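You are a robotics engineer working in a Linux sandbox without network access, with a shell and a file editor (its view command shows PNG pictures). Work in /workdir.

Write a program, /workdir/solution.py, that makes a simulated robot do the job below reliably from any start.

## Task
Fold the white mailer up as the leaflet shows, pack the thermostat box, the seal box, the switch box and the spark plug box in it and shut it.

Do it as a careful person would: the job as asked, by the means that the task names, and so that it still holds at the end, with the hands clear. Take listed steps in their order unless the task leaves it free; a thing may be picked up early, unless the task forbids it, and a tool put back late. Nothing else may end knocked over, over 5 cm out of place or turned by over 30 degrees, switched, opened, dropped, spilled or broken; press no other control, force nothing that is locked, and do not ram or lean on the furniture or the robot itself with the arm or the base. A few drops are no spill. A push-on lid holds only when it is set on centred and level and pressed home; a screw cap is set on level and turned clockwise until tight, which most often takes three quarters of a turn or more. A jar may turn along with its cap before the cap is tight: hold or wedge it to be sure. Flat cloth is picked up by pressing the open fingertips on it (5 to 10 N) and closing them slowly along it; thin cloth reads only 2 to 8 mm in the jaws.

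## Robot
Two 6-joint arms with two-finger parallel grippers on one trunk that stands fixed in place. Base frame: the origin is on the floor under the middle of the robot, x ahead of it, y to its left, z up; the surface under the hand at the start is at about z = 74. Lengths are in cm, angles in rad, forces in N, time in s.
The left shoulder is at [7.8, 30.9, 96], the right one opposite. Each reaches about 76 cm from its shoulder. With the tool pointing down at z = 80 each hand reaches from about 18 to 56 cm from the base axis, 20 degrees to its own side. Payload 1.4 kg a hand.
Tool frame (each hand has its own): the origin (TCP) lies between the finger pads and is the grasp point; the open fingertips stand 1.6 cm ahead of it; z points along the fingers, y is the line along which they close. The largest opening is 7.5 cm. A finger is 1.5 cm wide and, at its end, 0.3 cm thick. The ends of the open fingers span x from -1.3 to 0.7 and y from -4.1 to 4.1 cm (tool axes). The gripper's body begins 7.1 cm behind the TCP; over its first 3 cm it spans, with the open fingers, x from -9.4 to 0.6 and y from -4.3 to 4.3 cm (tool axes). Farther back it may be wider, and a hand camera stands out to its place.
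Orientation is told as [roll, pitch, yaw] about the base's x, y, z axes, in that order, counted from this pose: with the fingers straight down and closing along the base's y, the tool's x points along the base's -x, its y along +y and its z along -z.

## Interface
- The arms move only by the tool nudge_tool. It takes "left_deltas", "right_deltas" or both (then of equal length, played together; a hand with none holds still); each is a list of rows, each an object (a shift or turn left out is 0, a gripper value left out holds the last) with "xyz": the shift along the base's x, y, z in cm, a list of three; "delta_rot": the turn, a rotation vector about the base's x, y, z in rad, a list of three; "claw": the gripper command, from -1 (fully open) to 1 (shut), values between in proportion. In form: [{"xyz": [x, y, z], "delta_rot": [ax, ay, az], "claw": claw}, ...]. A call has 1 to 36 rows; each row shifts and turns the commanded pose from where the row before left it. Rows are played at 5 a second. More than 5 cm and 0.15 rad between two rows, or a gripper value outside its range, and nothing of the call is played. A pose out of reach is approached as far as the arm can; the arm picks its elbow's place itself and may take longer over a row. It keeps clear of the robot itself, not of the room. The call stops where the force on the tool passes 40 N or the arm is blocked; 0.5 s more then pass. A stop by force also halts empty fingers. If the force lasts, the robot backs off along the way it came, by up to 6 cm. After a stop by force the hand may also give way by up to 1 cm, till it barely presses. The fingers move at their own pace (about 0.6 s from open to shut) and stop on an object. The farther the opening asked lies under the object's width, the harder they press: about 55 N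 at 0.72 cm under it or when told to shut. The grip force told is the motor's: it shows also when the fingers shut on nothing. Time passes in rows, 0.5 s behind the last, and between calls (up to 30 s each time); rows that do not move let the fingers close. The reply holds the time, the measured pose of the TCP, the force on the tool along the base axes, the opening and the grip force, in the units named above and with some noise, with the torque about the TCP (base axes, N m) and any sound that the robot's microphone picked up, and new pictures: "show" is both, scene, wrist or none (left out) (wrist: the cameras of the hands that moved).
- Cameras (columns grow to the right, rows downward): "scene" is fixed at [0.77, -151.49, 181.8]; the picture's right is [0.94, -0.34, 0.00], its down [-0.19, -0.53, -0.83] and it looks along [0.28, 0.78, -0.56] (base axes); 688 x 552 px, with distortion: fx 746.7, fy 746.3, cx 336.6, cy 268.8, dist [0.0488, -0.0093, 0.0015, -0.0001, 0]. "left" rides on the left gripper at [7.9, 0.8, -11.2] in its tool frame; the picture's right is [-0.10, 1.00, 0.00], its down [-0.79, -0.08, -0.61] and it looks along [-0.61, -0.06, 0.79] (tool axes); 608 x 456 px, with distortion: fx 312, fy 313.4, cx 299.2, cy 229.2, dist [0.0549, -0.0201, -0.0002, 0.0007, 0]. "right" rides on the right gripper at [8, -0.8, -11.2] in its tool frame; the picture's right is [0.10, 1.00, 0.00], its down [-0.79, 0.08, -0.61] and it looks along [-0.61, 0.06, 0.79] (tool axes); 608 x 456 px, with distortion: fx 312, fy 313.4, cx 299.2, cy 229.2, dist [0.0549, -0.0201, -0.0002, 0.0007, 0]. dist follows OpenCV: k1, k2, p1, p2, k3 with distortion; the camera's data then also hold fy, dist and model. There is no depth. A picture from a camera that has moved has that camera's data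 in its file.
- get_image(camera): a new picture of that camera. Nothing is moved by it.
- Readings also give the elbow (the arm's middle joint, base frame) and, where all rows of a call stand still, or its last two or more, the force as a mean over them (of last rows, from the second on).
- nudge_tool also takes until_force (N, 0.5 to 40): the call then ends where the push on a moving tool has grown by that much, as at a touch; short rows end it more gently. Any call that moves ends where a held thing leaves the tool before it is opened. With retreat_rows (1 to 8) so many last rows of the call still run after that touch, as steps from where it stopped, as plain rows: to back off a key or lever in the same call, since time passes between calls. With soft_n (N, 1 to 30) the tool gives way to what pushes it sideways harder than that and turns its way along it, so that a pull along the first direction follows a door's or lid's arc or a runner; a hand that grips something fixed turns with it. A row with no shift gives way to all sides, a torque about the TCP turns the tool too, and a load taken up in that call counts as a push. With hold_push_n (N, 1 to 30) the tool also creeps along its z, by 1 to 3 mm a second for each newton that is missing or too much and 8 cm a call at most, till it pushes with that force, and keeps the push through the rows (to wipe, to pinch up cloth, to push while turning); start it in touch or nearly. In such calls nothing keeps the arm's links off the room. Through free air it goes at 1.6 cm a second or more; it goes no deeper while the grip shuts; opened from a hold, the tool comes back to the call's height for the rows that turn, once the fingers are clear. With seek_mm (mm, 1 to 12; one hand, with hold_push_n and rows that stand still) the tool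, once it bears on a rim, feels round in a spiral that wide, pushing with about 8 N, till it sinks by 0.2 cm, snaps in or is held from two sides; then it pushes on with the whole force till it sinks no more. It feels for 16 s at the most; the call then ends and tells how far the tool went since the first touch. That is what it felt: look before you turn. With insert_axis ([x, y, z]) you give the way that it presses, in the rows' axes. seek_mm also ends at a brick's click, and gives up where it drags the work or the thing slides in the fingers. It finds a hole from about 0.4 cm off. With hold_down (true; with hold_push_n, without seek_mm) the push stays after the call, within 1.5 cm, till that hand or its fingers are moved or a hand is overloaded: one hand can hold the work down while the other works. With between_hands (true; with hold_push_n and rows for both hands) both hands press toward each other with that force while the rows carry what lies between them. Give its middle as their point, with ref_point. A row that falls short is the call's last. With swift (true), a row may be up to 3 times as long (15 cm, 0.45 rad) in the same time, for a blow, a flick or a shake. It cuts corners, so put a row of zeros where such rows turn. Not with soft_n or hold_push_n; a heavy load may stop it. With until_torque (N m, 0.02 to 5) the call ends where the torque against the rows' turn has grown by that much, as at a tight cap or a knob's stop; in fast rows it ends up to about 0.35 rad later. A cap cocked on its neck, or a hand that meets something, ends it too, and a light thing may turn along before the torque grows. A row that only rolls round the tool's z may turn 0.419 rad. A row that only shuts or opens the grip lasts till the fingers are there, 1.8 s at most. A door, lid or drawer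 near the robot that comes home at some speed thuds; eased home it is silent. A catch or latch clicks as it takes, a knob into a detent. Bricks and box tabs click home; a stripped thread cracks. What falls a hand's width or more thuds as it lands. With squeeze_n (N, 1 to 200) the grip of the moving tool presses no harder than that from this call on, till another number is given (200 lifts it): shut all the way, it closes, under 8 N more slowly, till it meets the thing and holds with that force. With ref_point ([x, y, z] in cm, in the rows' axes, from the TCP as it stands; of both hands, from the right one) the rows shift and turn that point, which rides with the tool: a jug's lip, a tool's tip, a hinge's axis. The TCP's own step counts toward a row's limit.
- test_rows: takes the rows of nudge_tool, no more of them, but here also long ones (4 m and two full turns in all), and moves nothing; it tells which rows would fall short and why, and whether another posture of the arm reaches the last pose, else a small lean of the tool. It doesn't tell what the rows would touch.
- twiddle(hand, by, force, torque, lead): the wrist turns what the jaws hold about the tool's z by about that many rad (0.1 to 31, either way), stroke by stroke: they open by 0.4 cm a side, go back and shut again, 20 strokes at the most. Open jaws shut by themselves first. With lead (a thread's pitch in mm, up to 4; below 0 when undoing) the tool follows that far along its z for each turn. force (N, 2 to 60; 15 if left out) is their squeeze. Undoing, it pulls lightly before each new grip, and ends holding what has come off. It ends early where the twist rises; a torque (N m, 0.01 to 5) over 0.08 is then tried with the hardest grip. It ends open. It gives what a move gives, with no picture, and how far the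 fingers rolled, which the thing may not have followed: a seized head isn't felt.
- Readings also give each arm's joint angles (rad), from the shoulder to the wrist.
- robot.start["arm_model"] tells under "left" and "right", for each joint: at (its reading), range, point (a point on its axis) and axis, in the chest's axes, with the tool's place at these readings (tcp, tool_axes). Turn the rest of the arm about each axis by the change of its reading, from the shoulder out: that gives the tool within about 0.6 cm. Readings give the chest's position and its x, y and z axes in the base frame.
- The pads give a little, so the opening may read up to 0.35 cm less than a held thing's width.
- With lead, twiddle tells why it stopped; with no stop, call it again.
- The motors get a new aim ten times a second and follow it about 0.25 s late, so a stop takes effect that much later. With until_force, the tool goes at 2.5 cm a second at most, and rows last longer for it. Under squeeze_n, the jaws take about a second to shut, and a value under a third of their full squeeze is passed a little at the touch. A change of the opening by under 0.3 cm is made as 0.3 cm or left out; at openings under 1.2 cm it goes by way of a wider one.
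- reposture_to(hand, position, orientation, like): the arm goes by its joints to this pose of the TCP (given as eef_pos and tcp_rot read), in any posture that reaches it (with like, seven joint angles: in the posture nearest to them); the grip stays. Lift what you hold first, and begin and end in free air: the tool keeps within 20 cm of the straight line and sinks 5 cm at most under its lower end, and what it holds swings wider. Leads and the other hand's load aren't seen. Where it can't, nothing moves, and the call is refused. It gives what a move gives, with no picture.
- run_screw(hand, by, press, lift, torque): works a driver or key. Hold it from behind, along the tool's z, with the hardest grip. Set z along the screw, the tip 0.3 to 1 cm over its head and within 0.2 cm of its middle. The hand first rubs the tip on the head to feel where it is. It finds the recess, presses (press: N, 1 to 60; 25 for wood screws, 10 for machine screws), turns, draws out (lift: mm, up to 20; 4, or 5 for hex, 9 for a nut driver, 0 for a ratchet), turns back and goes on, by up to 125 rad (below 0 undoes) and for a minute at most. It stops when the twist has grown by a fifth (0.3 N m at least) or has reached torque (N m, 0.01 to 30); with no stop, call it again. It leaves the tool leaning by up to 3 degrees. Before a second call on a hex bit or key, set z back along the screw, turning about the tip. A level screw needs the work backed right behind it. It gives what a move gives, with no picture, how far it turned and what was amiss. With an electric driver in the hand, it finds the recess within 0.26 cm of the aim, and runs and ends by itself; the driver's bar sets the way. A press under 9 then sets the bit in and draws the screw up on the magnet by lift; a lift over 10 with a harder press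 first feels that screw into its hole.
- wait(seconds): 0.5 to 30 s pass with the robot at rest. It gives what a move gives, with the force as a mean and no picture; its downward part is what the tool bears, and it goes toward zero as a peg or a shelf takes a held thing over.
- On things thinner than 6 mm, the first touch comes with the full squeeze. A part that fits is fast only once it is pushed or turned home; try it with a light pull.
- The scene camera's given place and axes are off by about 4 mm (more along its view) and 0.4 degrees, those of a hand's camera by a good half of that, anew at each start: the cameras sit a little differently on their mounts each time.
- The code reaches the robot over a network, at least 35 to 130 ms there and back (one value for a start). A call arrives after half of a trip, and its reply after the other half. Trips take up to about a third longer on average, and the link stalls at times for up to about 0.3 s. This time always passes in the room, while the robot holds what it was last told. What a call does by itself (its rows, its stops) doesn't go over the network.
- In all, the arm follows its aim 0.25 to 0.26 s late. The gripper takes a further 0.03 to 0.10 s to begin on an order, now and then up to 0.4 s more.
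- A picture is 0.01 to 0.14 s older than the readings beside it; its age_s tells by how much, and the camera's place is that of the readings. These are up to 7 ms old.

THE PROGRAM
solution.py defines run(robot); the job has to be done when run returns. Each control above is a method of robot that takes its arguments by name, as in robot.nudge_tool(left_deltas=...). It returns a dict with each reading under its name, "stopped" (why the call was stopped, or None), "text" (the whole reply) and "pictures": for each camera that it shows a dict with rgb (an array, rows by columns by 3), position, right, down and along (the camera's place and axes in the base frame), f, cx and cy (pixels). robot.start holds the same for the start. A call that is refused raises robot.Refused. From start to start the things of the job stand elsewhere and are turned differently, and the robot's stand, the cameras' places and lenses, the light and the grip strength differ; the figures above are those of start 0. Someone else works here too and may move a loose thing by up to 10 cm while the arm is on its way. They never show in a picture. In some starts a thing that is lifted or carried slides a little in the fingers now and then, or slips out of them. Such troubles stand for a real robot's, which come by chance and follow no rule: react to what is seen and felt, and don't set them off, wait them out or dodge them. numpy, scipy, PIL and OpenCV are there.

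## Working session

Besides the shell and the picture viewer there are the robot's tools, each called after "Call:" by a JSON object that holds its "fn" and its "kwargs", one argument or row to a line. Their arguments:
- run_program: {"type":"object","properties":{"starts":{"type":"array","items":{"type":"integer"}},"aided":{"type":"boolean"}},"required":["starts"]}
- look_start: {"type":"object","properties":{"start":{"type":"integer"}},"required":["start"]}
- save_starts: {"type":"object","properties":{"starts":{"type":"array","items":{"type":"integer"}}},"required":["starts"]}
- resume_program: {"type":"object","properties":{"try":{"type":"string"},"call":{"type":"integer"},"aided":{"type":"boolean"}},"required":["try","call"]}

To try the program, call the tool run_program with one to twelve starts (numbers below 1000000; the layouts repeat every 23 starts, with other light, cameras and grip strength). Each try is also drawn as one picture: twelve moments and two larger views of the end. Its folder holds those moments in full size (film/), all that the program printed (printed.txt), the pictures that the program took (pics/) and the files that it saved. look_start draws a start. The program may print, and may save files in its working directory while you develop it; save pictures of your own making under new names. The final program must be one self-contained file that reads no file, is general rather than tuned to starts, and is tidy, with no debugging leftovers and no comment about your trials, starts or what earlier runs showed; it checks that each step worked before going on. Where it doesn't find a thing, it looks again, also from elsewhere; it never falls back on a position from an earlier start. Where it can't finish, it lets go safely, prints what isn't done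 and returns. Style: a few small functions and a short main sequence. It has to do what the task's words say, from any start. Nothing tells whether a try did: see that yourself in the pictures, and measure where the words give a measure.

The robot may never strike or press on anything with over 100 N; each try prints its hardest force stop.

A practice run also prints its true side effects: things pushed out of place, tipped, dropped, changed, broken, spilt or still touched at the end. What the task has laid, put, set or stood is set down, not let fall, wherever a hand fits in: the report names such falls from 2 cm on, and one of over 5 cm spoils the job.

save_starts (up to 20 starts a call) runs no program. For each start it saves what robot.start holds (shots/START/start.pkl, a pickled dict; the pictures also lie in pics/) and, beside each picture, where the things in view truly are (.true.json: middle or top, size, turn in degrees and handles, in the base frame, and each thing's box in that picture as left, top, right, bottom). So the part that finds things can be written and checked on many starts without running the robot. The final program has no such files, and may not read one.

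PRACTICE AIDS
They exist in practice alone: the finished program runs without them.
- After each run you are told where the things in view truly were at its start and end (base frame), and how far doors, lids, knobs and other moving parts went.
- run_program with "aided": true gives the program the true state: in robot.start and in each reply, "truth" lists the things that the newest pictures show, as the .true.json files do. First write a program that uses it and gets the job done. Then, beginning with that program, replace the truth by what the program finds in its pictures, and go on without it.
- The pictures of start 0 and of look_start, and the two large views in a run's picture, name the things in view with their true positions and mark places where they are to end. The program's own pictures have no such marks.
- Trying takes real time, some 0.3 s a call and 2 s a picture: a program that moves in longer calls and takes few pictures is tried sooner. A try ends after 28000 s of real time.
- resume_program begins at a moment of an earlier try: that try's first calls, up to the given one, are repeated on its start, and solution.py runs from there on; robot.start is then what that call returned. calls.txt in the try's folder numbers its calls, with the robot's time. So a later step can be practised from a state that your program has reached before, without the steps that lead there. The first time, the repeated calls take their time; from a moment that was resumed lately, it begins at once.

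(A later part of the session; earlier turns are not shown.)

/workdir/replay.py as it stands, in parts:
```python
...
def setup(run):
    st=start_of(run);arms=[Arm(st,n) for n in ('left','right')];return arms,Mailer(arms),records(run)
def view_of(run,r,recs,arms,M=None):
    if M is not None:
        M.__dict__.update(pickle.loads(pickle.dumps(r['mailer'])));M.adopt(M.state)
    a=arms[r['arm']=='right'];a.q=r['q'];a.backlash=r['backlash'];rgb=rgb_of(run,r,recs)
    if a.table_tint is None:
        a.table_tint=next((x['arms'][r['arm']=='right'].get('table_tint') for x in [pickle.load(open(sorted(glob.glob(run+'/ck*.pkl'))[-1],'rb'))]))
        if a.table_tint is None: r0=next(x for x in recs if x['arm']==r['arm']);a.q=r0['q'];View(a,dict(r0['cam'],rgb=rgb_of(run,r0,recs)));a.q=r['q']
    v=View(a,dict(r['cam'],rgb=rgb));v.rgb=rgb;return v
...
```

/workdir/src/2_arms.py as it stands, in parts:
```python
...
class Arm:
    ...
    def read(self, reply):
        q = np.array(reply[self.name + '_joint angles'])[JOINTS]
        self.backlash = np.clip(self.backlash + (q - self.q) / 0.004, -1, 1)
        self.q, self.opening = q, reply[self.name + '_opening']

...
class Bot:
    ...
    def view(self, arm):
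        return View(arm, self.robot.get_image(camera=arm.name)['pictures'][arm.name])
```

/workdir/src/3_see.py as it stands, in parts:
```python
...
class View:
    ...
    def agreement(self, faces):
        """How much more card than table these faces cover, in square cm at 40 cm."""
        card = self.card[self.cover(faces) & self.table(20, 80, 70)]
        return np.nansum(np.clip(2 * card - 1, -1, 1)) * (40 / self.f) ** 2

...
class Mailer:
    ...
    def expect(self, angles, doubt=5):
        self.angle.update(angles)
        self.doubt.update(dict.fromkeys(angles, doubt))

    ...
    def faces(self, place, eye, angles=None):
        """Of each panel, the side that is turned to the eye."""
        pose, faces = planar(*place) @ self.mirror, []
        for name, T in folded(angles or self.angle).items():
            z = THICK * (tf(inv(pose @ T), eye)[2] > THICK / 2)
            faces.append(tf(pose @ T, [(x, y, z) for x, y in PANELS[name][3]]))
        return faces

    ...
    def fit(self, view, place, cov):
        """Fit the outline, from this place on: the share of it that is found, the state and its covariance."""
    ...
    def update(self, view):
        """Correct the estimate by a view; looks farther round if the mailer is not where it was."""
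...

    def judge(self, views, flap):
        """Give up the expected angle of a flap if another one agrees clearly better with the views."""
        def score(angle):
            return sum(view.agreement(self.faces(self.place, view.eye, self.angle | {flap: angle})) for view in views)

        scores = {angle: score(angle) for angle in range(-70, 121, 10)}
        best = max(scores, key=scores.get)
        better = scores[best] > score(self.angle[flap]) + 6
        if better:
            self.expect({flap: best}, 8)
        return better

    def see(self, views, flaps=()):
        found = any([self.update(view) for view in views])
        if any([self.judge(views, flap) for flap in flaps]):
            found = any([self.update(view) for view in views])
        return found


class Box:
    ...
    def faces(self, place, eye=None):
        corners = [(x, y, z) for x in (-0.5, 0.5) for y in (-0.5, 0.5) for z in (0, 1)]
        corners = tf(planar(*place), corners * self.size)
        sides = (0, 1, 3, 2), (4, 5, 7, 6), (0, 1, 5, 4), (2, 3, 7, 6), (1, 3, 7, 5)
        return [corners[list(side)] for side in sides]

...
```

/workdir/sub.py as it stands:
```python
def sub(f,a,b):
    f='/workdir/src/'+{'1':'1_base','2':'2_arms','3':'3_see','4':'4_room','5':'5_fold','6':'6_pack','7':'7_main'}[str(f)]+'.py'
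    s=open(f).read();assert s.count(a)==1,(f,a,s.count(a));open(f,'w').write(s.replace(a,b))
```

```bash
cd /workdir; C=150 ./LS 063 12 '## 2' '^236 ' | grep 'B=\|be=\|see \|##' | tail -32; python3 replay.py 063_start12 235,241; cp /tmp/a.png /tmp/a1.png; grep -B3 'JUDGE tuck' runs/063_start4/log.txt | cut -c1-120; n=$(grep -B3 'JUDGE tuck' runs/063_start4/log.txt | grep ' see ' | tail -2 | cut -d' ' -f1 | paste -sd,); CARD=card python3 replay.py 063_start4 $n; python3 -c "
import cv2,numpy as np
a=cv2.imread('/tmp/a1.png');b=cv2.imread('/tmp/a.png');cv2.imwrite('/tmp/a.png',np.vstack([a,b]))"
```

```text
162 sweep L(0.2 1.5 3.4)e(0.2 -0.2 0.2)F(-2 2 4)o0.00 | B=132 
163 sweep L(0.3 1.0 2.9)e(0.3 0.1 0.9)F(-4 7 10)o0.00 | Lbe=-9 B=140 Rbe=-9 
164 sweep L(0.3 0.8 2.6)e(0.3 -0.0 0.7)F(-3 7 11)o0.00 | Lbe=-20 B=144 Rbe=-20 
165 sweep L(0.2 0.8 2.5)e(0.2 -0.1 0.6)F(-4 8 12)o0.00 | Lbe=-24 Rbe=-24 
166 sweep L(0.2 0.8 2.5)e(0.2 -0.1 0.5)F(-4 6 12)o0.00 | Lbe=-28 Lid=-4 Rbe=-28 
167 sweep L(0.2 0.8 2.4)e(0.2 -0.1 0.5)F(-4 7 14)o0.00 | B=147 
169 sweep L(0.2 0.7 2.3)e(0.2 -0.2 0.3)F(-3 7 14)o0.00 | Lbe=-34 Rbe=-34 
170 sweep L(0.2 0.7 2.2)e(0.2 -0.2 0.3)F(-4 8 15)o0.00 | Lbe=-39 Lid=-8 Rbe=-39 
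171 sweep>wait | Lbe=-45 B=151 T=14 Rbe=-45 
172 fold_back:1125 L(0.6 27.4 14.1)e(0.6 0.3 -0.1)F(-0 0 -1)o0.00 | Lbe=-22 Lid=-0 B=90 Rbe=-22 
175   see l look:825 0.87 ok err(0.84 -1.38 -2.5) sd 0.20 lid -5/-0 +back ear -17/-22
176   see r look:825 0.89 ok err(0.91 -1.48 -2.6) sd 0.16 
## 3 fold the front wall (call 176)
178   see l approach>check_place:835 0.88 ok err(0.90 -1.36 -2.3) sd 0.18 
181 fold_front:1151 L(-1.4 1.0 0.3)e(-0.4 -0.3 -0.0)F(-1 1 16)o0.00 | B=82 
183   see r slide_under>approach>check_place:835 0.70 ok err(0.83 -1.34 -2.2) sd 0.21 
200   see l look:825 0.85 ok err(0.92 -1.39 -3.1) sd 0.20 back 87/82 lid -8/-0 +back ear -15/-22
201   see r look:825 0.88 ok err(0.91 -1.47 -3.3) sd 0.17 tuck 19/13 -back ear -26/-22
## 4 fold the first side (call 201)
203   see l take_front>approach>check_place:835 0.86 ok err(1.02 -1.48 -3.3) sd 0.18 -back ear -26/-22
209   see r check_place:835 0.91 ok err(0.50 -1.67 -2.4) sd 0.18 
211   see r fold_ears>fold_in>approach>check_place:835 0.79 ok err(0.29 -1.62 -2.5) sd 0.19 
223   see r fold_ears>fold_in>approach>check_place:835 0.48/0.39 ok err(0.40 -1.56 -2.1) sd 0.20 
225 fold_ears>fold_in>sweep R(12.6 7.6 2.9)e(0.7 0.4 -0.0)F(1 4 -2)o0.00 | Rbe=-11 
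226 fold_ears>fold_in>sweep R(12.2 5.0 3.1)e(-0.1 -0.4 -0.1)F(1 4 -1)o0.00 | B=89 Rbe=18 
227 fold_ears>fold_in>sweep R(11.6 3.3 3.4)e(0.1 -0.1 -0.2)F(3 3 -3)o0.00 | M(40.2 1.5 -86 z0.3 t2) B=92 F=92 Rbe=39 
228 fold_ears>fold_in>sweep R(10.1 2.0 3.5)e(0.0 -0.3 -0.2)F(1 3 -3)o0.00 | Rbe=72 
229 fold_ears>fold_in>sweep R(8.0 2.0 3.8)e(-0.2 -0.0 0.1)F(2 -1 4)o0.00 | M(40.2 1.5 -86 z0.2 t0) B=82 Rbe=106 
230 fold_ears>fold_in>sweep R(6.3 2.3 3.5)e(-0.0 -0.3 -0.1)F(2 -3 2)o0.00 | B=77 Rbe=127 
231 fold_ears>fold_in>sweep R(5.4 3.3 3.4)e(-0.0 -0.2 -0.1)F(3 -2 1)o0.00 | B=74 Rbe=144 
233 fold_ears>fold_in:1244 R(17.6 1.5 4.2)e(0.1 0.3 0.3)F(-1 3 -3)o0.00 | Rbe=82 Rfe=83 
235   see r fold_ears:1261 0.71 ok err(0.31 -1.61 -3.0) sd 0.17 -back ear -25/-21
515 t853 fold_tuck:1432>look:824>scan:863>travel:336 L(23.0 -11.3 26.1)e(0.1 -0.1 0.1)F(1 -0 -2)o0.00 R(-24.1 -9.1 26.6)
516   see l fold_tuck:1432>look:825 0.80 ok err(-0.94 0.21 1.4) sd 0.18 cpu 0.1 tuck 54/49
517   see r fold_tuck:1432>look:825 0.84 ok err(-0.95 0.12 1.1) sd 0.14 cpu 0.1 lid 5/-1 tuck 54/49 +wing 94/86
  JUDGE tuck 54 -> -70 true 49.0
```

View /tmp/a.png

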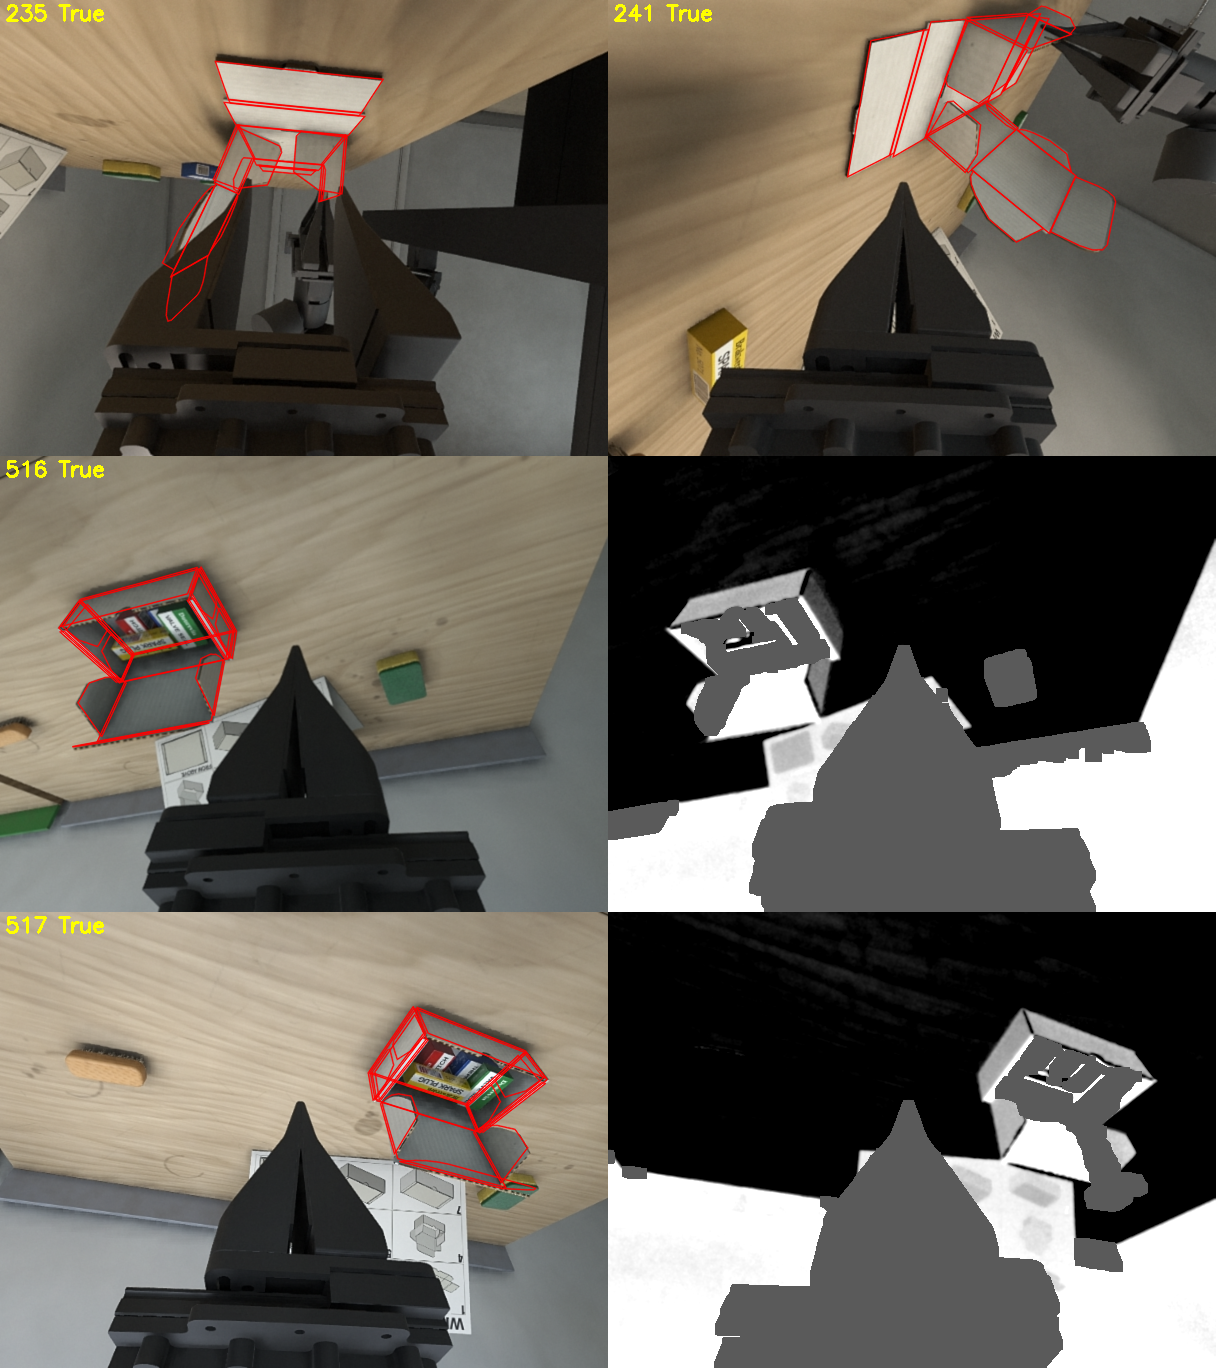

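```bash
cd /workdir; cat > /tmp/e.py <<'E'
import sys; sys.path.insert(0,'/workdir')
from sub import sub
s=open('/workdir/src/3_see.py').read()
a=s.index("    def judge(self, views, flap):"); b=s.index("    def see(self, views, flaps=()):")
s=s[:a]+'''    def judge(self, views, flap):
        """Give up the expected angle of a flap if another one explains both the areas and the edges better."""
        def area(angle):
            return sum(view.agreement(self.faces(self.place, view.eye, self.angle | {flap: angle})) for view in views)

        def edges(angle):
            self.angle[flap] = angle
            return sum(self.fit(view, self.place, self.cov)[0] for view in views)

        expected = self.angle[flap]
        least = area(expected) + 6
        best = self.angle[flap] = max([expected, *(a for a in range(-70, 121, 10) if area(a) > least)], key=edges)
        if best != expected:
            self.expect({flap: best}, 8)
        return best != expected

'''+s[b:]
open('/workdir/src/3_see.py','w').write(s)
E
python3 /tmp/e.py; ./build; cat > jd.py <<'E'
import sys,collections
from replay import *
NM={'front':'F','back':'B','lid':'Lid','tuck':'T','front ear':'fe','back ear':'be','outer':'o','wing':'w'}
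def true(M,T,n): return T.get('RL'[int((n[0]=='+')!=(M.mirror[0,0]>0))]+NM[n[1:]]) if n[0] in '+-' else T.get(NM[n])
FL={'fold_back':['back'],'fold_front':['front'],'fold_side':['+outer'],'fold_wing':['+wing'],'fold_tuck':['tuck'],'shut':['lid','tuck']}
W=[];B=[]
for run in sorted(sum([glob.glob('runs/%s*'%r) for r in sys.argv[1:]],[])):
    arms,M,recs=setup(run);first=True
    for i,r in enumerate(recs):
        w=[x.split(':')[0] for x in r['where'].split('>')]
        if w[:2]==['fold_side','roll'] and first:
            first=False;v=view_of(run,r,recs,arms,M);M.expect({'lid':0},1.5);M.expect({'back':88},8);M.update(v);B.append('%.0f/%.0f'%(M.angle['back'],r['T']['B']))
        if w[1:2]==['look'] and w[0] in FL and r['arm']=='left':
            vs=[view_of(run,r,recs,arms,M),view_of(run,recs[i+1],recs,arms)];T=recs[i+1]['T'];ok=any([M.update(v) for v in vs]);a=dict(M.angle)
            ch=[M.judge(vs,f) for f in FL[w[0]]]
            if any(ch): ok=any([M.update(v) for v in vs])
            if w[0]=='fold_wing': W.append((round(true(M,T,'+wing')),round(M.angle['+wing'])))
            if any(ch) or any(abs(M.angle[f]-true(M,T,f))>15 for f in FL[w[0]]): print(run[5:],r['n'],w[0],ok,[(f,round(a[f]),round(M.angle[f]),round(true(M,T,f))) for f in FL[w[0]]])
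print('B est/true',B);print('wing true,est',sorted(W))
E
timeout 550 python3 jd.py 059_ 061_ 063_
```

```text
059_start0 554 shut True [('lid', 90, 90, 34), ('tuck', 90, 90, -6)]
059_start0 573 shut True [('lid', 90, 90, 36), ('tuck', 90, 90, -8)]
059_start0 592 shut True [('lid', 90, 90, 35), ('tuck', 90, 90, -11)]
059_start0 611 shut True [('lid', 91, 91, 44), ('tuck', 90, 90, -16)]
059_start1 541 shut True [('lid', 88, 19, 15), ('tuck', 90, 40, 41)]
059_start1 577 shut True [('lid', 89, 19, 15), ('tuck', 90, 39, 40)]
059_start1 615 shut True [('lid', 90, 40, 15), ('tuck', 90, 16, 40)]
059_start3 614 shut True [('lid', 91, 91, 51), ('tuck', 90, 90, -33)]
059_start3 633 shut True [('lid', 91, 91, 54), ('tuck', 90, 90, -37)]
059_start3 652 shut True [('lid', 91, 91, 55), ('tuck', 90, 90, -37)]
059_start3 671 shut True [('lid', 91, 91, 56), ('tuck', 90, 90, -38)]
059_start6 557 shut True [('lid', 91, 91, 51), ('tuck', 90, 90, -30)]
059_start6 576 shut True [('lid', 91, 91, 54), ('tuck', 90, 90, -35)]
059_start6 595 shut True [('lid', 91, 91, 55), ('tuck', 90, 90, -38)]
059_start6 614 shut True [('lid', 91, 91, 55), ('tuck', 90, 90, -39)]
061_start5 615 shut True [('lid', 91, 45, 43), ('tuck', 90, 83, 81)]
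061_start7 620 shut True [('lid', 90, 0, 8), ('tuck', 90, 90, 66)]
061_start7 657 shut True [('lid', 90, 4, 12), ('tuck', 90, 75, 68)]
061_start7 694 shut True [('lid', 90, 7, 12), ('tuck', 90, 89, 73)]
061_start8 600 shut True [('lid', 90, 39, 37), ('tuck', 90, 86, 78)]
061_start9 614 shut True [('lid', 91, 40, 38), ('tuck', 90, 83, 76)]
063_start10 596 shut True [('lid', 91, 51, 50), ('tuck', 90, 86, 85)]
063_start11 563 shut True [('lid', 90, 12, 12), ('tuck', 90, 63, 62)]
063_start11 620 shut True [('lid', 90, 12, 12), ('tuck', 90, 73, 65)]
063_start11 678 shut True [('lid', 90, 12, 12), ('tuck', 90, 74, 65)]
063_start11 735 shut True [('lid', 90, 12, 12), ('tuck', 90, 74, 65)]
063_start12 387 fold_side True [('+outer', 94, 12, 17)]
063_start12 456 fold_side True [('+outer', 87, 6, 13)]
063_start2 559 shut False [('lid', 90, 90, 2), ('tuck', 90, 90, 72)]
063_start2 562 shut False [('lid', 90, 90, 2), ('tuck', 90, 90, 72)]
063_start2 565 shut False [('lid', 90, 90, 2), ('tuck', 90, 90, 72)]
063_start2 568 shut False [('lid', 90, 90, 2), ('tuck', 90, 90, 73)]
063_start7 513 fold_tuck True [('tuck', 57, 128, 50)]
063_start7 552 shut True [('lid', 90, 14, 13), ('tuck', 90, 62, 62)]
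063_start7 605 shut False [('lid', 90, 90, 4), ('tuck', 90, 90, 68)]
063_start7 608 shut False [('lid', 90, 90, 4), ('tuck', 90, 90, 68)]
063_start7 611 shut True [('lid', 90, 90, 4), ('tuck', 90, 90, 68)]
B est/true ['89/91', '91/93', '93/92', '90/91', '90/92', '87/87', '91/91', '91/92', '90/92', '91/93', '92/92', '90/92', '91/91', '79/81', '89/92', '92/93', '91/92']
wing true,est [(83, 85), (83, 86), (85, 88), (86, 88), (86, 88), (86, 91), (88, 94), (89, 93), (89, 95), (90, 91), (90, 93), (91, 90), (91, 94), (91, 94), (92, 91), (93, 95), (93, 96), (94, 93), (94, 95), (96, 97), (96, 98), (96, 99), (96, 99), (96, 100), (97, 98), (98, 102), (99, 100), (100, 99)]
```

```bash
cd /workdir && wc -l src/* && cat src/7_main* && cat build
```

```text
  165 src/1_base.py
  296 src/2_arms.py
  333 src/3_see.py
  240 src/4_room.py
  300 src/5_fold.py
  147 src/6_pack.py
   99 src/7_main.py
 1580 total
# ---------------------------------------------------------------- the job

def let_go(bot, arm):
    """Put back a box that is held, or let go of the card, and draw the hand back along its fingers."""
    arm.bias = np.zeros(6)
    bot.move(arm, here(arm), rest=0)
    if arm.taken_at is not None:
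        rise(bot, [arm], 9.5)
        set_down(bot, arm, arm.taken_at)
    elif arm.opening > 0.1:
        release(bot, arm, 2)
    tip = arm.tip(arm.goal)
    for back in (16, 12, 8, 4):
        away = Step(WORLD, tf(tip, [0, 0, -back]) + V(0, 0, back / 8), tip[:3, :3])
        if away.T[2, 3] < TABLE + 27 and arm.ik(away.T, arm.goal) is not None:
            return bot.move(arm, away, speed=8, rest=0)


def back_off(bot):
    for arm in bot.arms:
        with suppress(Stuck):
            let_go(bot, arm)


def put_in_place(bot, mailer, boxes):
    """Bring the mailer back if it has been moved, in the way that its state allows."""
    def off(place):
        return np.any(V(*gap(planar(*place), planar(*mailer.place))) > (2.8, 9 * D))

    if max(mailer.angle['+outer'], mailer.angle['-outer']) > 70:
        if off(TRAY) and mailer.angle['lid'] < 30:
            mirror = mailer.mirror
            work_from(mailer, bot.right)
            take_front(bot, mailer, bot.left)
            leave_front(bot, mailer, bot.left)
            mailer.face((planar(*mailer.place) @ mirror)[:3, 0])
            look(bot, mailer)
    elif off(work_place(mailer)) and mailer.angle['back'] < 35:
        position(bot, mailer, boxes)
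    elif off(work_place(mailer)) and mailer.angle['front'] < 70:
        arm = arms_of(bot, mailer.pose[:3, 1])[0]
        mailer.face(V(-1, 0, 0))
        take_tuck(bot, mailer, arm)
        bot.move(arm, here(arm), rest=0)
        mailer.touched(1, work_place(mailer))
        bot.move(arm, tuck_grip(mailer), speed=6)
        leave_tuck(bot, mailer, arm)
        look(bot, mailer)


def attempt(bot, mailer, boxes, step, *arguments):
    """Repeat a step until it tells that it worked."""
    trouble = 'it did not come out right'
    for count in range(4):
        bot.retrying = count > 0
        try:
            if step not in (survey, position):
                put_in_place(bot, mailer, boxes)
            if step(bot, mailer, *arguments) in (None, True):
                return
        except Stuck as error:
            trouble = error
            back_off(bot)
            mailer.touched(1)
            look(bot, mailer)
    raise Stuck(trouble)


def other_side(bot, mailer):
    mailer.face(-mailer.pose[:3, 0])


def the_boxes():
    return [
        Box('thermostat box', (5.6, 5.2, 2.6), lambda blue, green: blue > 0.45, (3.5, 3.5, 0.9, 0.3)),
        Box('switch box', (5.8, 3.2, 2.6), lambda blue, green: (green < -0.14) & (blue < -0.1), (3, 3, 0.8, 0.3)),
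        Box('seal box', (6, 4, 1.8), lambda blue, green: (green > 0.13) & (blue > 0), (4.5, 4.5, 1, 2.9)),
        Box('spark plug box', (8.5, 2.3, 2.3), lambda blue, green: (blue < -0.25) & (green > 0.06), (2.9, 2, 0.7, 2.9), 20)]


def job(bot, boxes):
    return [('find the mailer', survey), ('make room', position, boxes),
            ('fold the back wall', fold_back), ('fold the front wall', fold_front),
            ('fold the first side', fold_side), ('turn to the other side', other_side), ('fold the second side', fold_side),
            *[(f'pack the {box.name}', pack, box) for box in boxes],
            ('fold the left wing', fold_wing, bot.left), ('fold the right wing', fold_wing, bot.right),
            ('fold the tuck flap', fold_tuck, bot.left), ('shut the lid', shut, bot.left, boxes)]


def run(robot):
    bot, boxes = Bot(robot), the_boxes()
    mailer, steps = Mailer(bot.arms), job(bot, boxes)
    try:
        while steps:
            attempt(bot, mailer, boxes, *steps[0][1:])
            steps.pop(0)
    except (Stuck, robot.Refused) as error:
        back_off(bot)
        print(f'Stopped: {error}. Not done:', ', '.join(step[0] for step in steps))
#!/bin/bash
# ./build            -> prog.py only;  ./build final -> solution.py;  [CK=...] [STOP=name] ./build dev -> solution.py with dev wrapper
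python3 - <<'PY'
import glob
open('prog.py','w').write('\n\n\n'.join(open(f).read().strip('\n') for f in sorted(glob.glob('src/[1-9]*.py')))+'\n')
PY
python3 -m py_compile prog.py || exit 1
[ "$1" = final ] && cp prog.py solution.py
if [ "$1" = dev ]; then cat prog.py dev.py $EXTRA > solution.py; echo "STOP='$STOP'" >> solution.py
python3 - <<'PY'
import os,pickle,base64,zlib
cks=os.environ.get('CK','').split()
if cks:
    ck=[pickle.load(open(c,'rb')) for c in cks];print('calls',[c['n'] for c in ck])
    open('solution.py','a').write("RESUME='%s'\n"%base64.b64encode(zlib.compress(pickle.dumps(ck))).decode())
PY
python3 -m py_compile solution.py; fi
```

```bash
cd /workdir && cat src/6_pack*
```

```text
# ---------------------------------------------------------------- packing and shutting

def work_from(mailer, arm):
    """Let the tray's +x side be this arm's."""
    mailer.face(-arm.own[:3, 1])


def shows(views, mailer, box):
    """Whether a box is seen inside the tray."""
    points = [tf(inv(mailer.pose), p) for view in views for p in box.patches(view, box.spot[3] + box.size[2])]
    return any(abs(x) < 8 and abs(y) < 5 for x, y, _ in points)


def fetch(bot, mailer, box):
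    """Take a box as it is to be held in the tray; one that lies awkwardly is first set down anew."""
    for _ in range(4):
        views = find(bot, [box])
        arm = nearest_arm(bot, box)
        holds = grasps(arm, mailer, box, [box.lean], box.period)
        if not holds:
            park(bot, mailer, box, views, lambda p: 100 * (abs(p[1]) < 27))
        elif pick(bot, arm, box, holds[0]):
            return arm
    raise Stuck(f'the {box.name} cannot be taken')


def pack(bot, mailer, box):
    """Set a box down at its spot in the tray, on the side of the arm that brings it."""
    arm = fetch(bot, mailer, box)
    work_from(mailer, arm)
    entry, x, y, z = box.spot

    def at(*p):
        return Step(mailer.pose, V(*p), Rx(17) @ aim(180, box.lean) if box.lean < 30 else aim(90, box.lean))

    bot.travel({arm: at(21, -4, 5)}, speed=14)
    bot.move(arm, at(17, -4, 5), at(15, -4, 9.5), speed=10, free=True)
    check_place(bot, mailer, arm)
    bot.move(arm, at(entry, -2, 9.5), at(entry, y - 0.5, 8), at(entry, y, z + 2.1), at(x, y, z + 2.1),
             speed=10, free=True)
    bot.settle(arm)
    bot.move(arm, at(x, y, z + 0.75 + 0.3 * (box.lean < 30)), speed=4)
    release(bot, arm)
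    bot.move(arm, at(x, y - 1.5, 9), at(x + 6, -6, 12), speed=12, rest=0)
    mailer.touched(0.2)
    return shows(look(bot, mailer), mailer, box)


def tuck_grip(mailer, out=1.6, tuck=None, lid=None, **options):
    """The fingers on both faces of the tuck flap, so far out from its crease."""
    angles = mailer.angle | {name: angle for name, angle in (('tuck', tuck), ('lid', lid)) if angle is not None}
    slope = angles['back'] - 90 + angles['lid'] + angles['tuck']
    return Step(mailer.pose, tf(folded(angles)['tuck'], (2.5, 20.91 + out, 0.15)), Rx(slope) @ aim(180, 28), **options)


def take_tuck(bot, mailer, arm):
    """Grip the tuck flap from the +x side and press the tray down by it."""
    approach(bot, mailer, arm, lambda: tuck_grip(mailer, 9, w=5))
    bot.move(arm, tuck_grip(mailer), speed=7, free=True)
    bot.grip(arm, 0, squeeze=40)
    if not 0.1 < arm.opening < 0.6:
        raise Stuck('the tuck flap is not in the fingers')
    bot.move(arm, tuck_grip(mailer, push=(0, 0, -10), rows=3))
    mailer.touched(0.3)


def leave_tuck(bot, mailer, arm):
    bot.move(arm, here(arm), rest=0)
    bot.grip(arm, 4)
    bot.move(arm, tuck_grip(mailer, 9), speed=12, rest=0)


def fold_wing(bot, mailer, arm):
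    holder = bot.other(arm)
    work_from(mailer, holder)
    take_tuck(bot, mailer, holder)
    work_from(mailer, arm)
    fold_in(bot, mailer, arm, '+wing', 16, lambda share: aim(168 - 38 * share, 62, 14 - 10 * share), -22, 154)
    work_from(mailer, holder)
    leave_tuck(bot, mailer, holder)
    work_from(mailer, arm)
    look(bot, mailer, '+wing')
    return mailer.angle['+wing'] > 72


def fold_tuck(bot, mailer, arm):
    work_from(mailer, arm)
    take_tuck(bot, mailer, arm)
    brace(bot, mailer, bot.other(arm))
    bot.move(arm, *[tuck_grip(mailer, tuck=t, lid=-11 * t / 94, push=(0, 0, -4), twist=(14, 0, 0))
                    for t in (30, 45, 60, 75, 85, 94)], speed=10)
    bot.wait(2)
    mailer.expect({'tuck': 54, 'lid': 0}, 6)
    bot.move(arm, tuck_grip(mailer, tuck=75), tuck_grip(mailer), speed=12)
    leave_tuck(bot, mailer, arm)
    unbrace(bot, mailer, bot.other(arm))
    mailer.touched()
    look(bot, mailer, 'tuck')
    return mailer.angle['tuck'] > 40


def corner_grip(pose, lid, tuck, out, clear):
    """One fingertip on the tuck flap, so far out from its crease, and the other so far clear of the lid."""
    places, tilt = folded({'back': 90, 'lid': lid, 'tuck': tuck}), Rx(np.clip(0.46 * lid - 1, 0, 24))
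    p, across = tf(places['tuck'], (0, 20.91 + out, 0)), tilt[:, 1]
    span = -(tf(inv(places['lid']), p)[2] + clear) / (places['lid'][:3, 2] @ across)
    push = Rx(lid) @ V(0, -2 * (clear < 0.5), 0)
    return Step(pose, p + span * across, tilt @ aim(180, 28), push, w=min(span, OPEN), finger=-1)


def shut(bot, mailer, arm, boxes):
    """Bring the lid down with the tuck flap bent in, feed that behind the front wall and press."""
    other, lid = bot.other(arm), min(mailer.angle['lid'], 55) * (mailer.angle['lid'] > 12)
    work_from(mailer, arm)

    def pose():
        return mailer.pose @ frame([0, -0.4, -0.3])

    def first(away):
        return corner_grip(pose() @ frame(Rx(lid / 2) @ V(0, 0, away)), lid, 55, 2.6, 2.2)

    def pads(y, z, tilt, width, press, finger=1):
        return Step(pose(), V(0, y, z), Rx(tilt) @ aim(180, 28), V(0, 0, -press), width, finger, rows=3)

    def follow(steps):
        for step in np.repeat(steps, 2):
            bot.firmly({arm: [step], other: [backstop(mailer, other, 5.8)]}, speed=5, squeeze_n=25)

    brace(bot, mailer, other)
    approach(bot, mailer, arm, lambda: first(5))
    bot.move(arm, first(3.5), first(2), speed=10, free=True)
    follow([corner_grip(pose(), lid + more, tuck, out, clear)
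            for more, tuck, out, clear in ((0, 75, 2.3, 2.1), (1, 98, 2.3, 2), (3, 114, 2.8, 1.5), (4, 112, 3.4, 0.8))])
    if arm.tip(arm.q)[2, 3] > arm.tip(arm.goal)[2, 3] + 1.2:
        raise Stuck('the fingers do not get round the top of the lid')
    down = [corner_grip(pose(), angle, 110.5 + angle / 12, 3.6, 0.3) for angle in (10, 22, 34, 44, 52, 58) if angle >= lid + 3]
    feed = [pads(-4.2, 7.1, 20, 4.2, 2), pads(-4.4, 6.9, 17, 3.7, 3), pads(-5.9, 7, 8, 5.2, 3), pads(-6.5, 6, 3, 5.2, 4)]
    follow(down + feed)
    arm.bias = other.bias = np.zeros(6)
    presses = [pads(-1.3, 6.1, 3, 5.2, press, -1) for press in (8, 15, 15, 0)]
    bot.move(arm, *presses, lifted(presses[-1], 9), speed=4, squeeze_n=200)
    unbrace(bot, mailer, other)
    mailer.touched()
    mailer.expect({'lid': 90, 'tuck': 90}, 3)
    bot.wait(3)
    views = look(bot, mailer, 'lid', 'tuck')
    return mailer.angle['lid'] > 85 and mailer.angle['tuck'] > 75 and not any(shows(views, mailer, box) for box in boxes)
```

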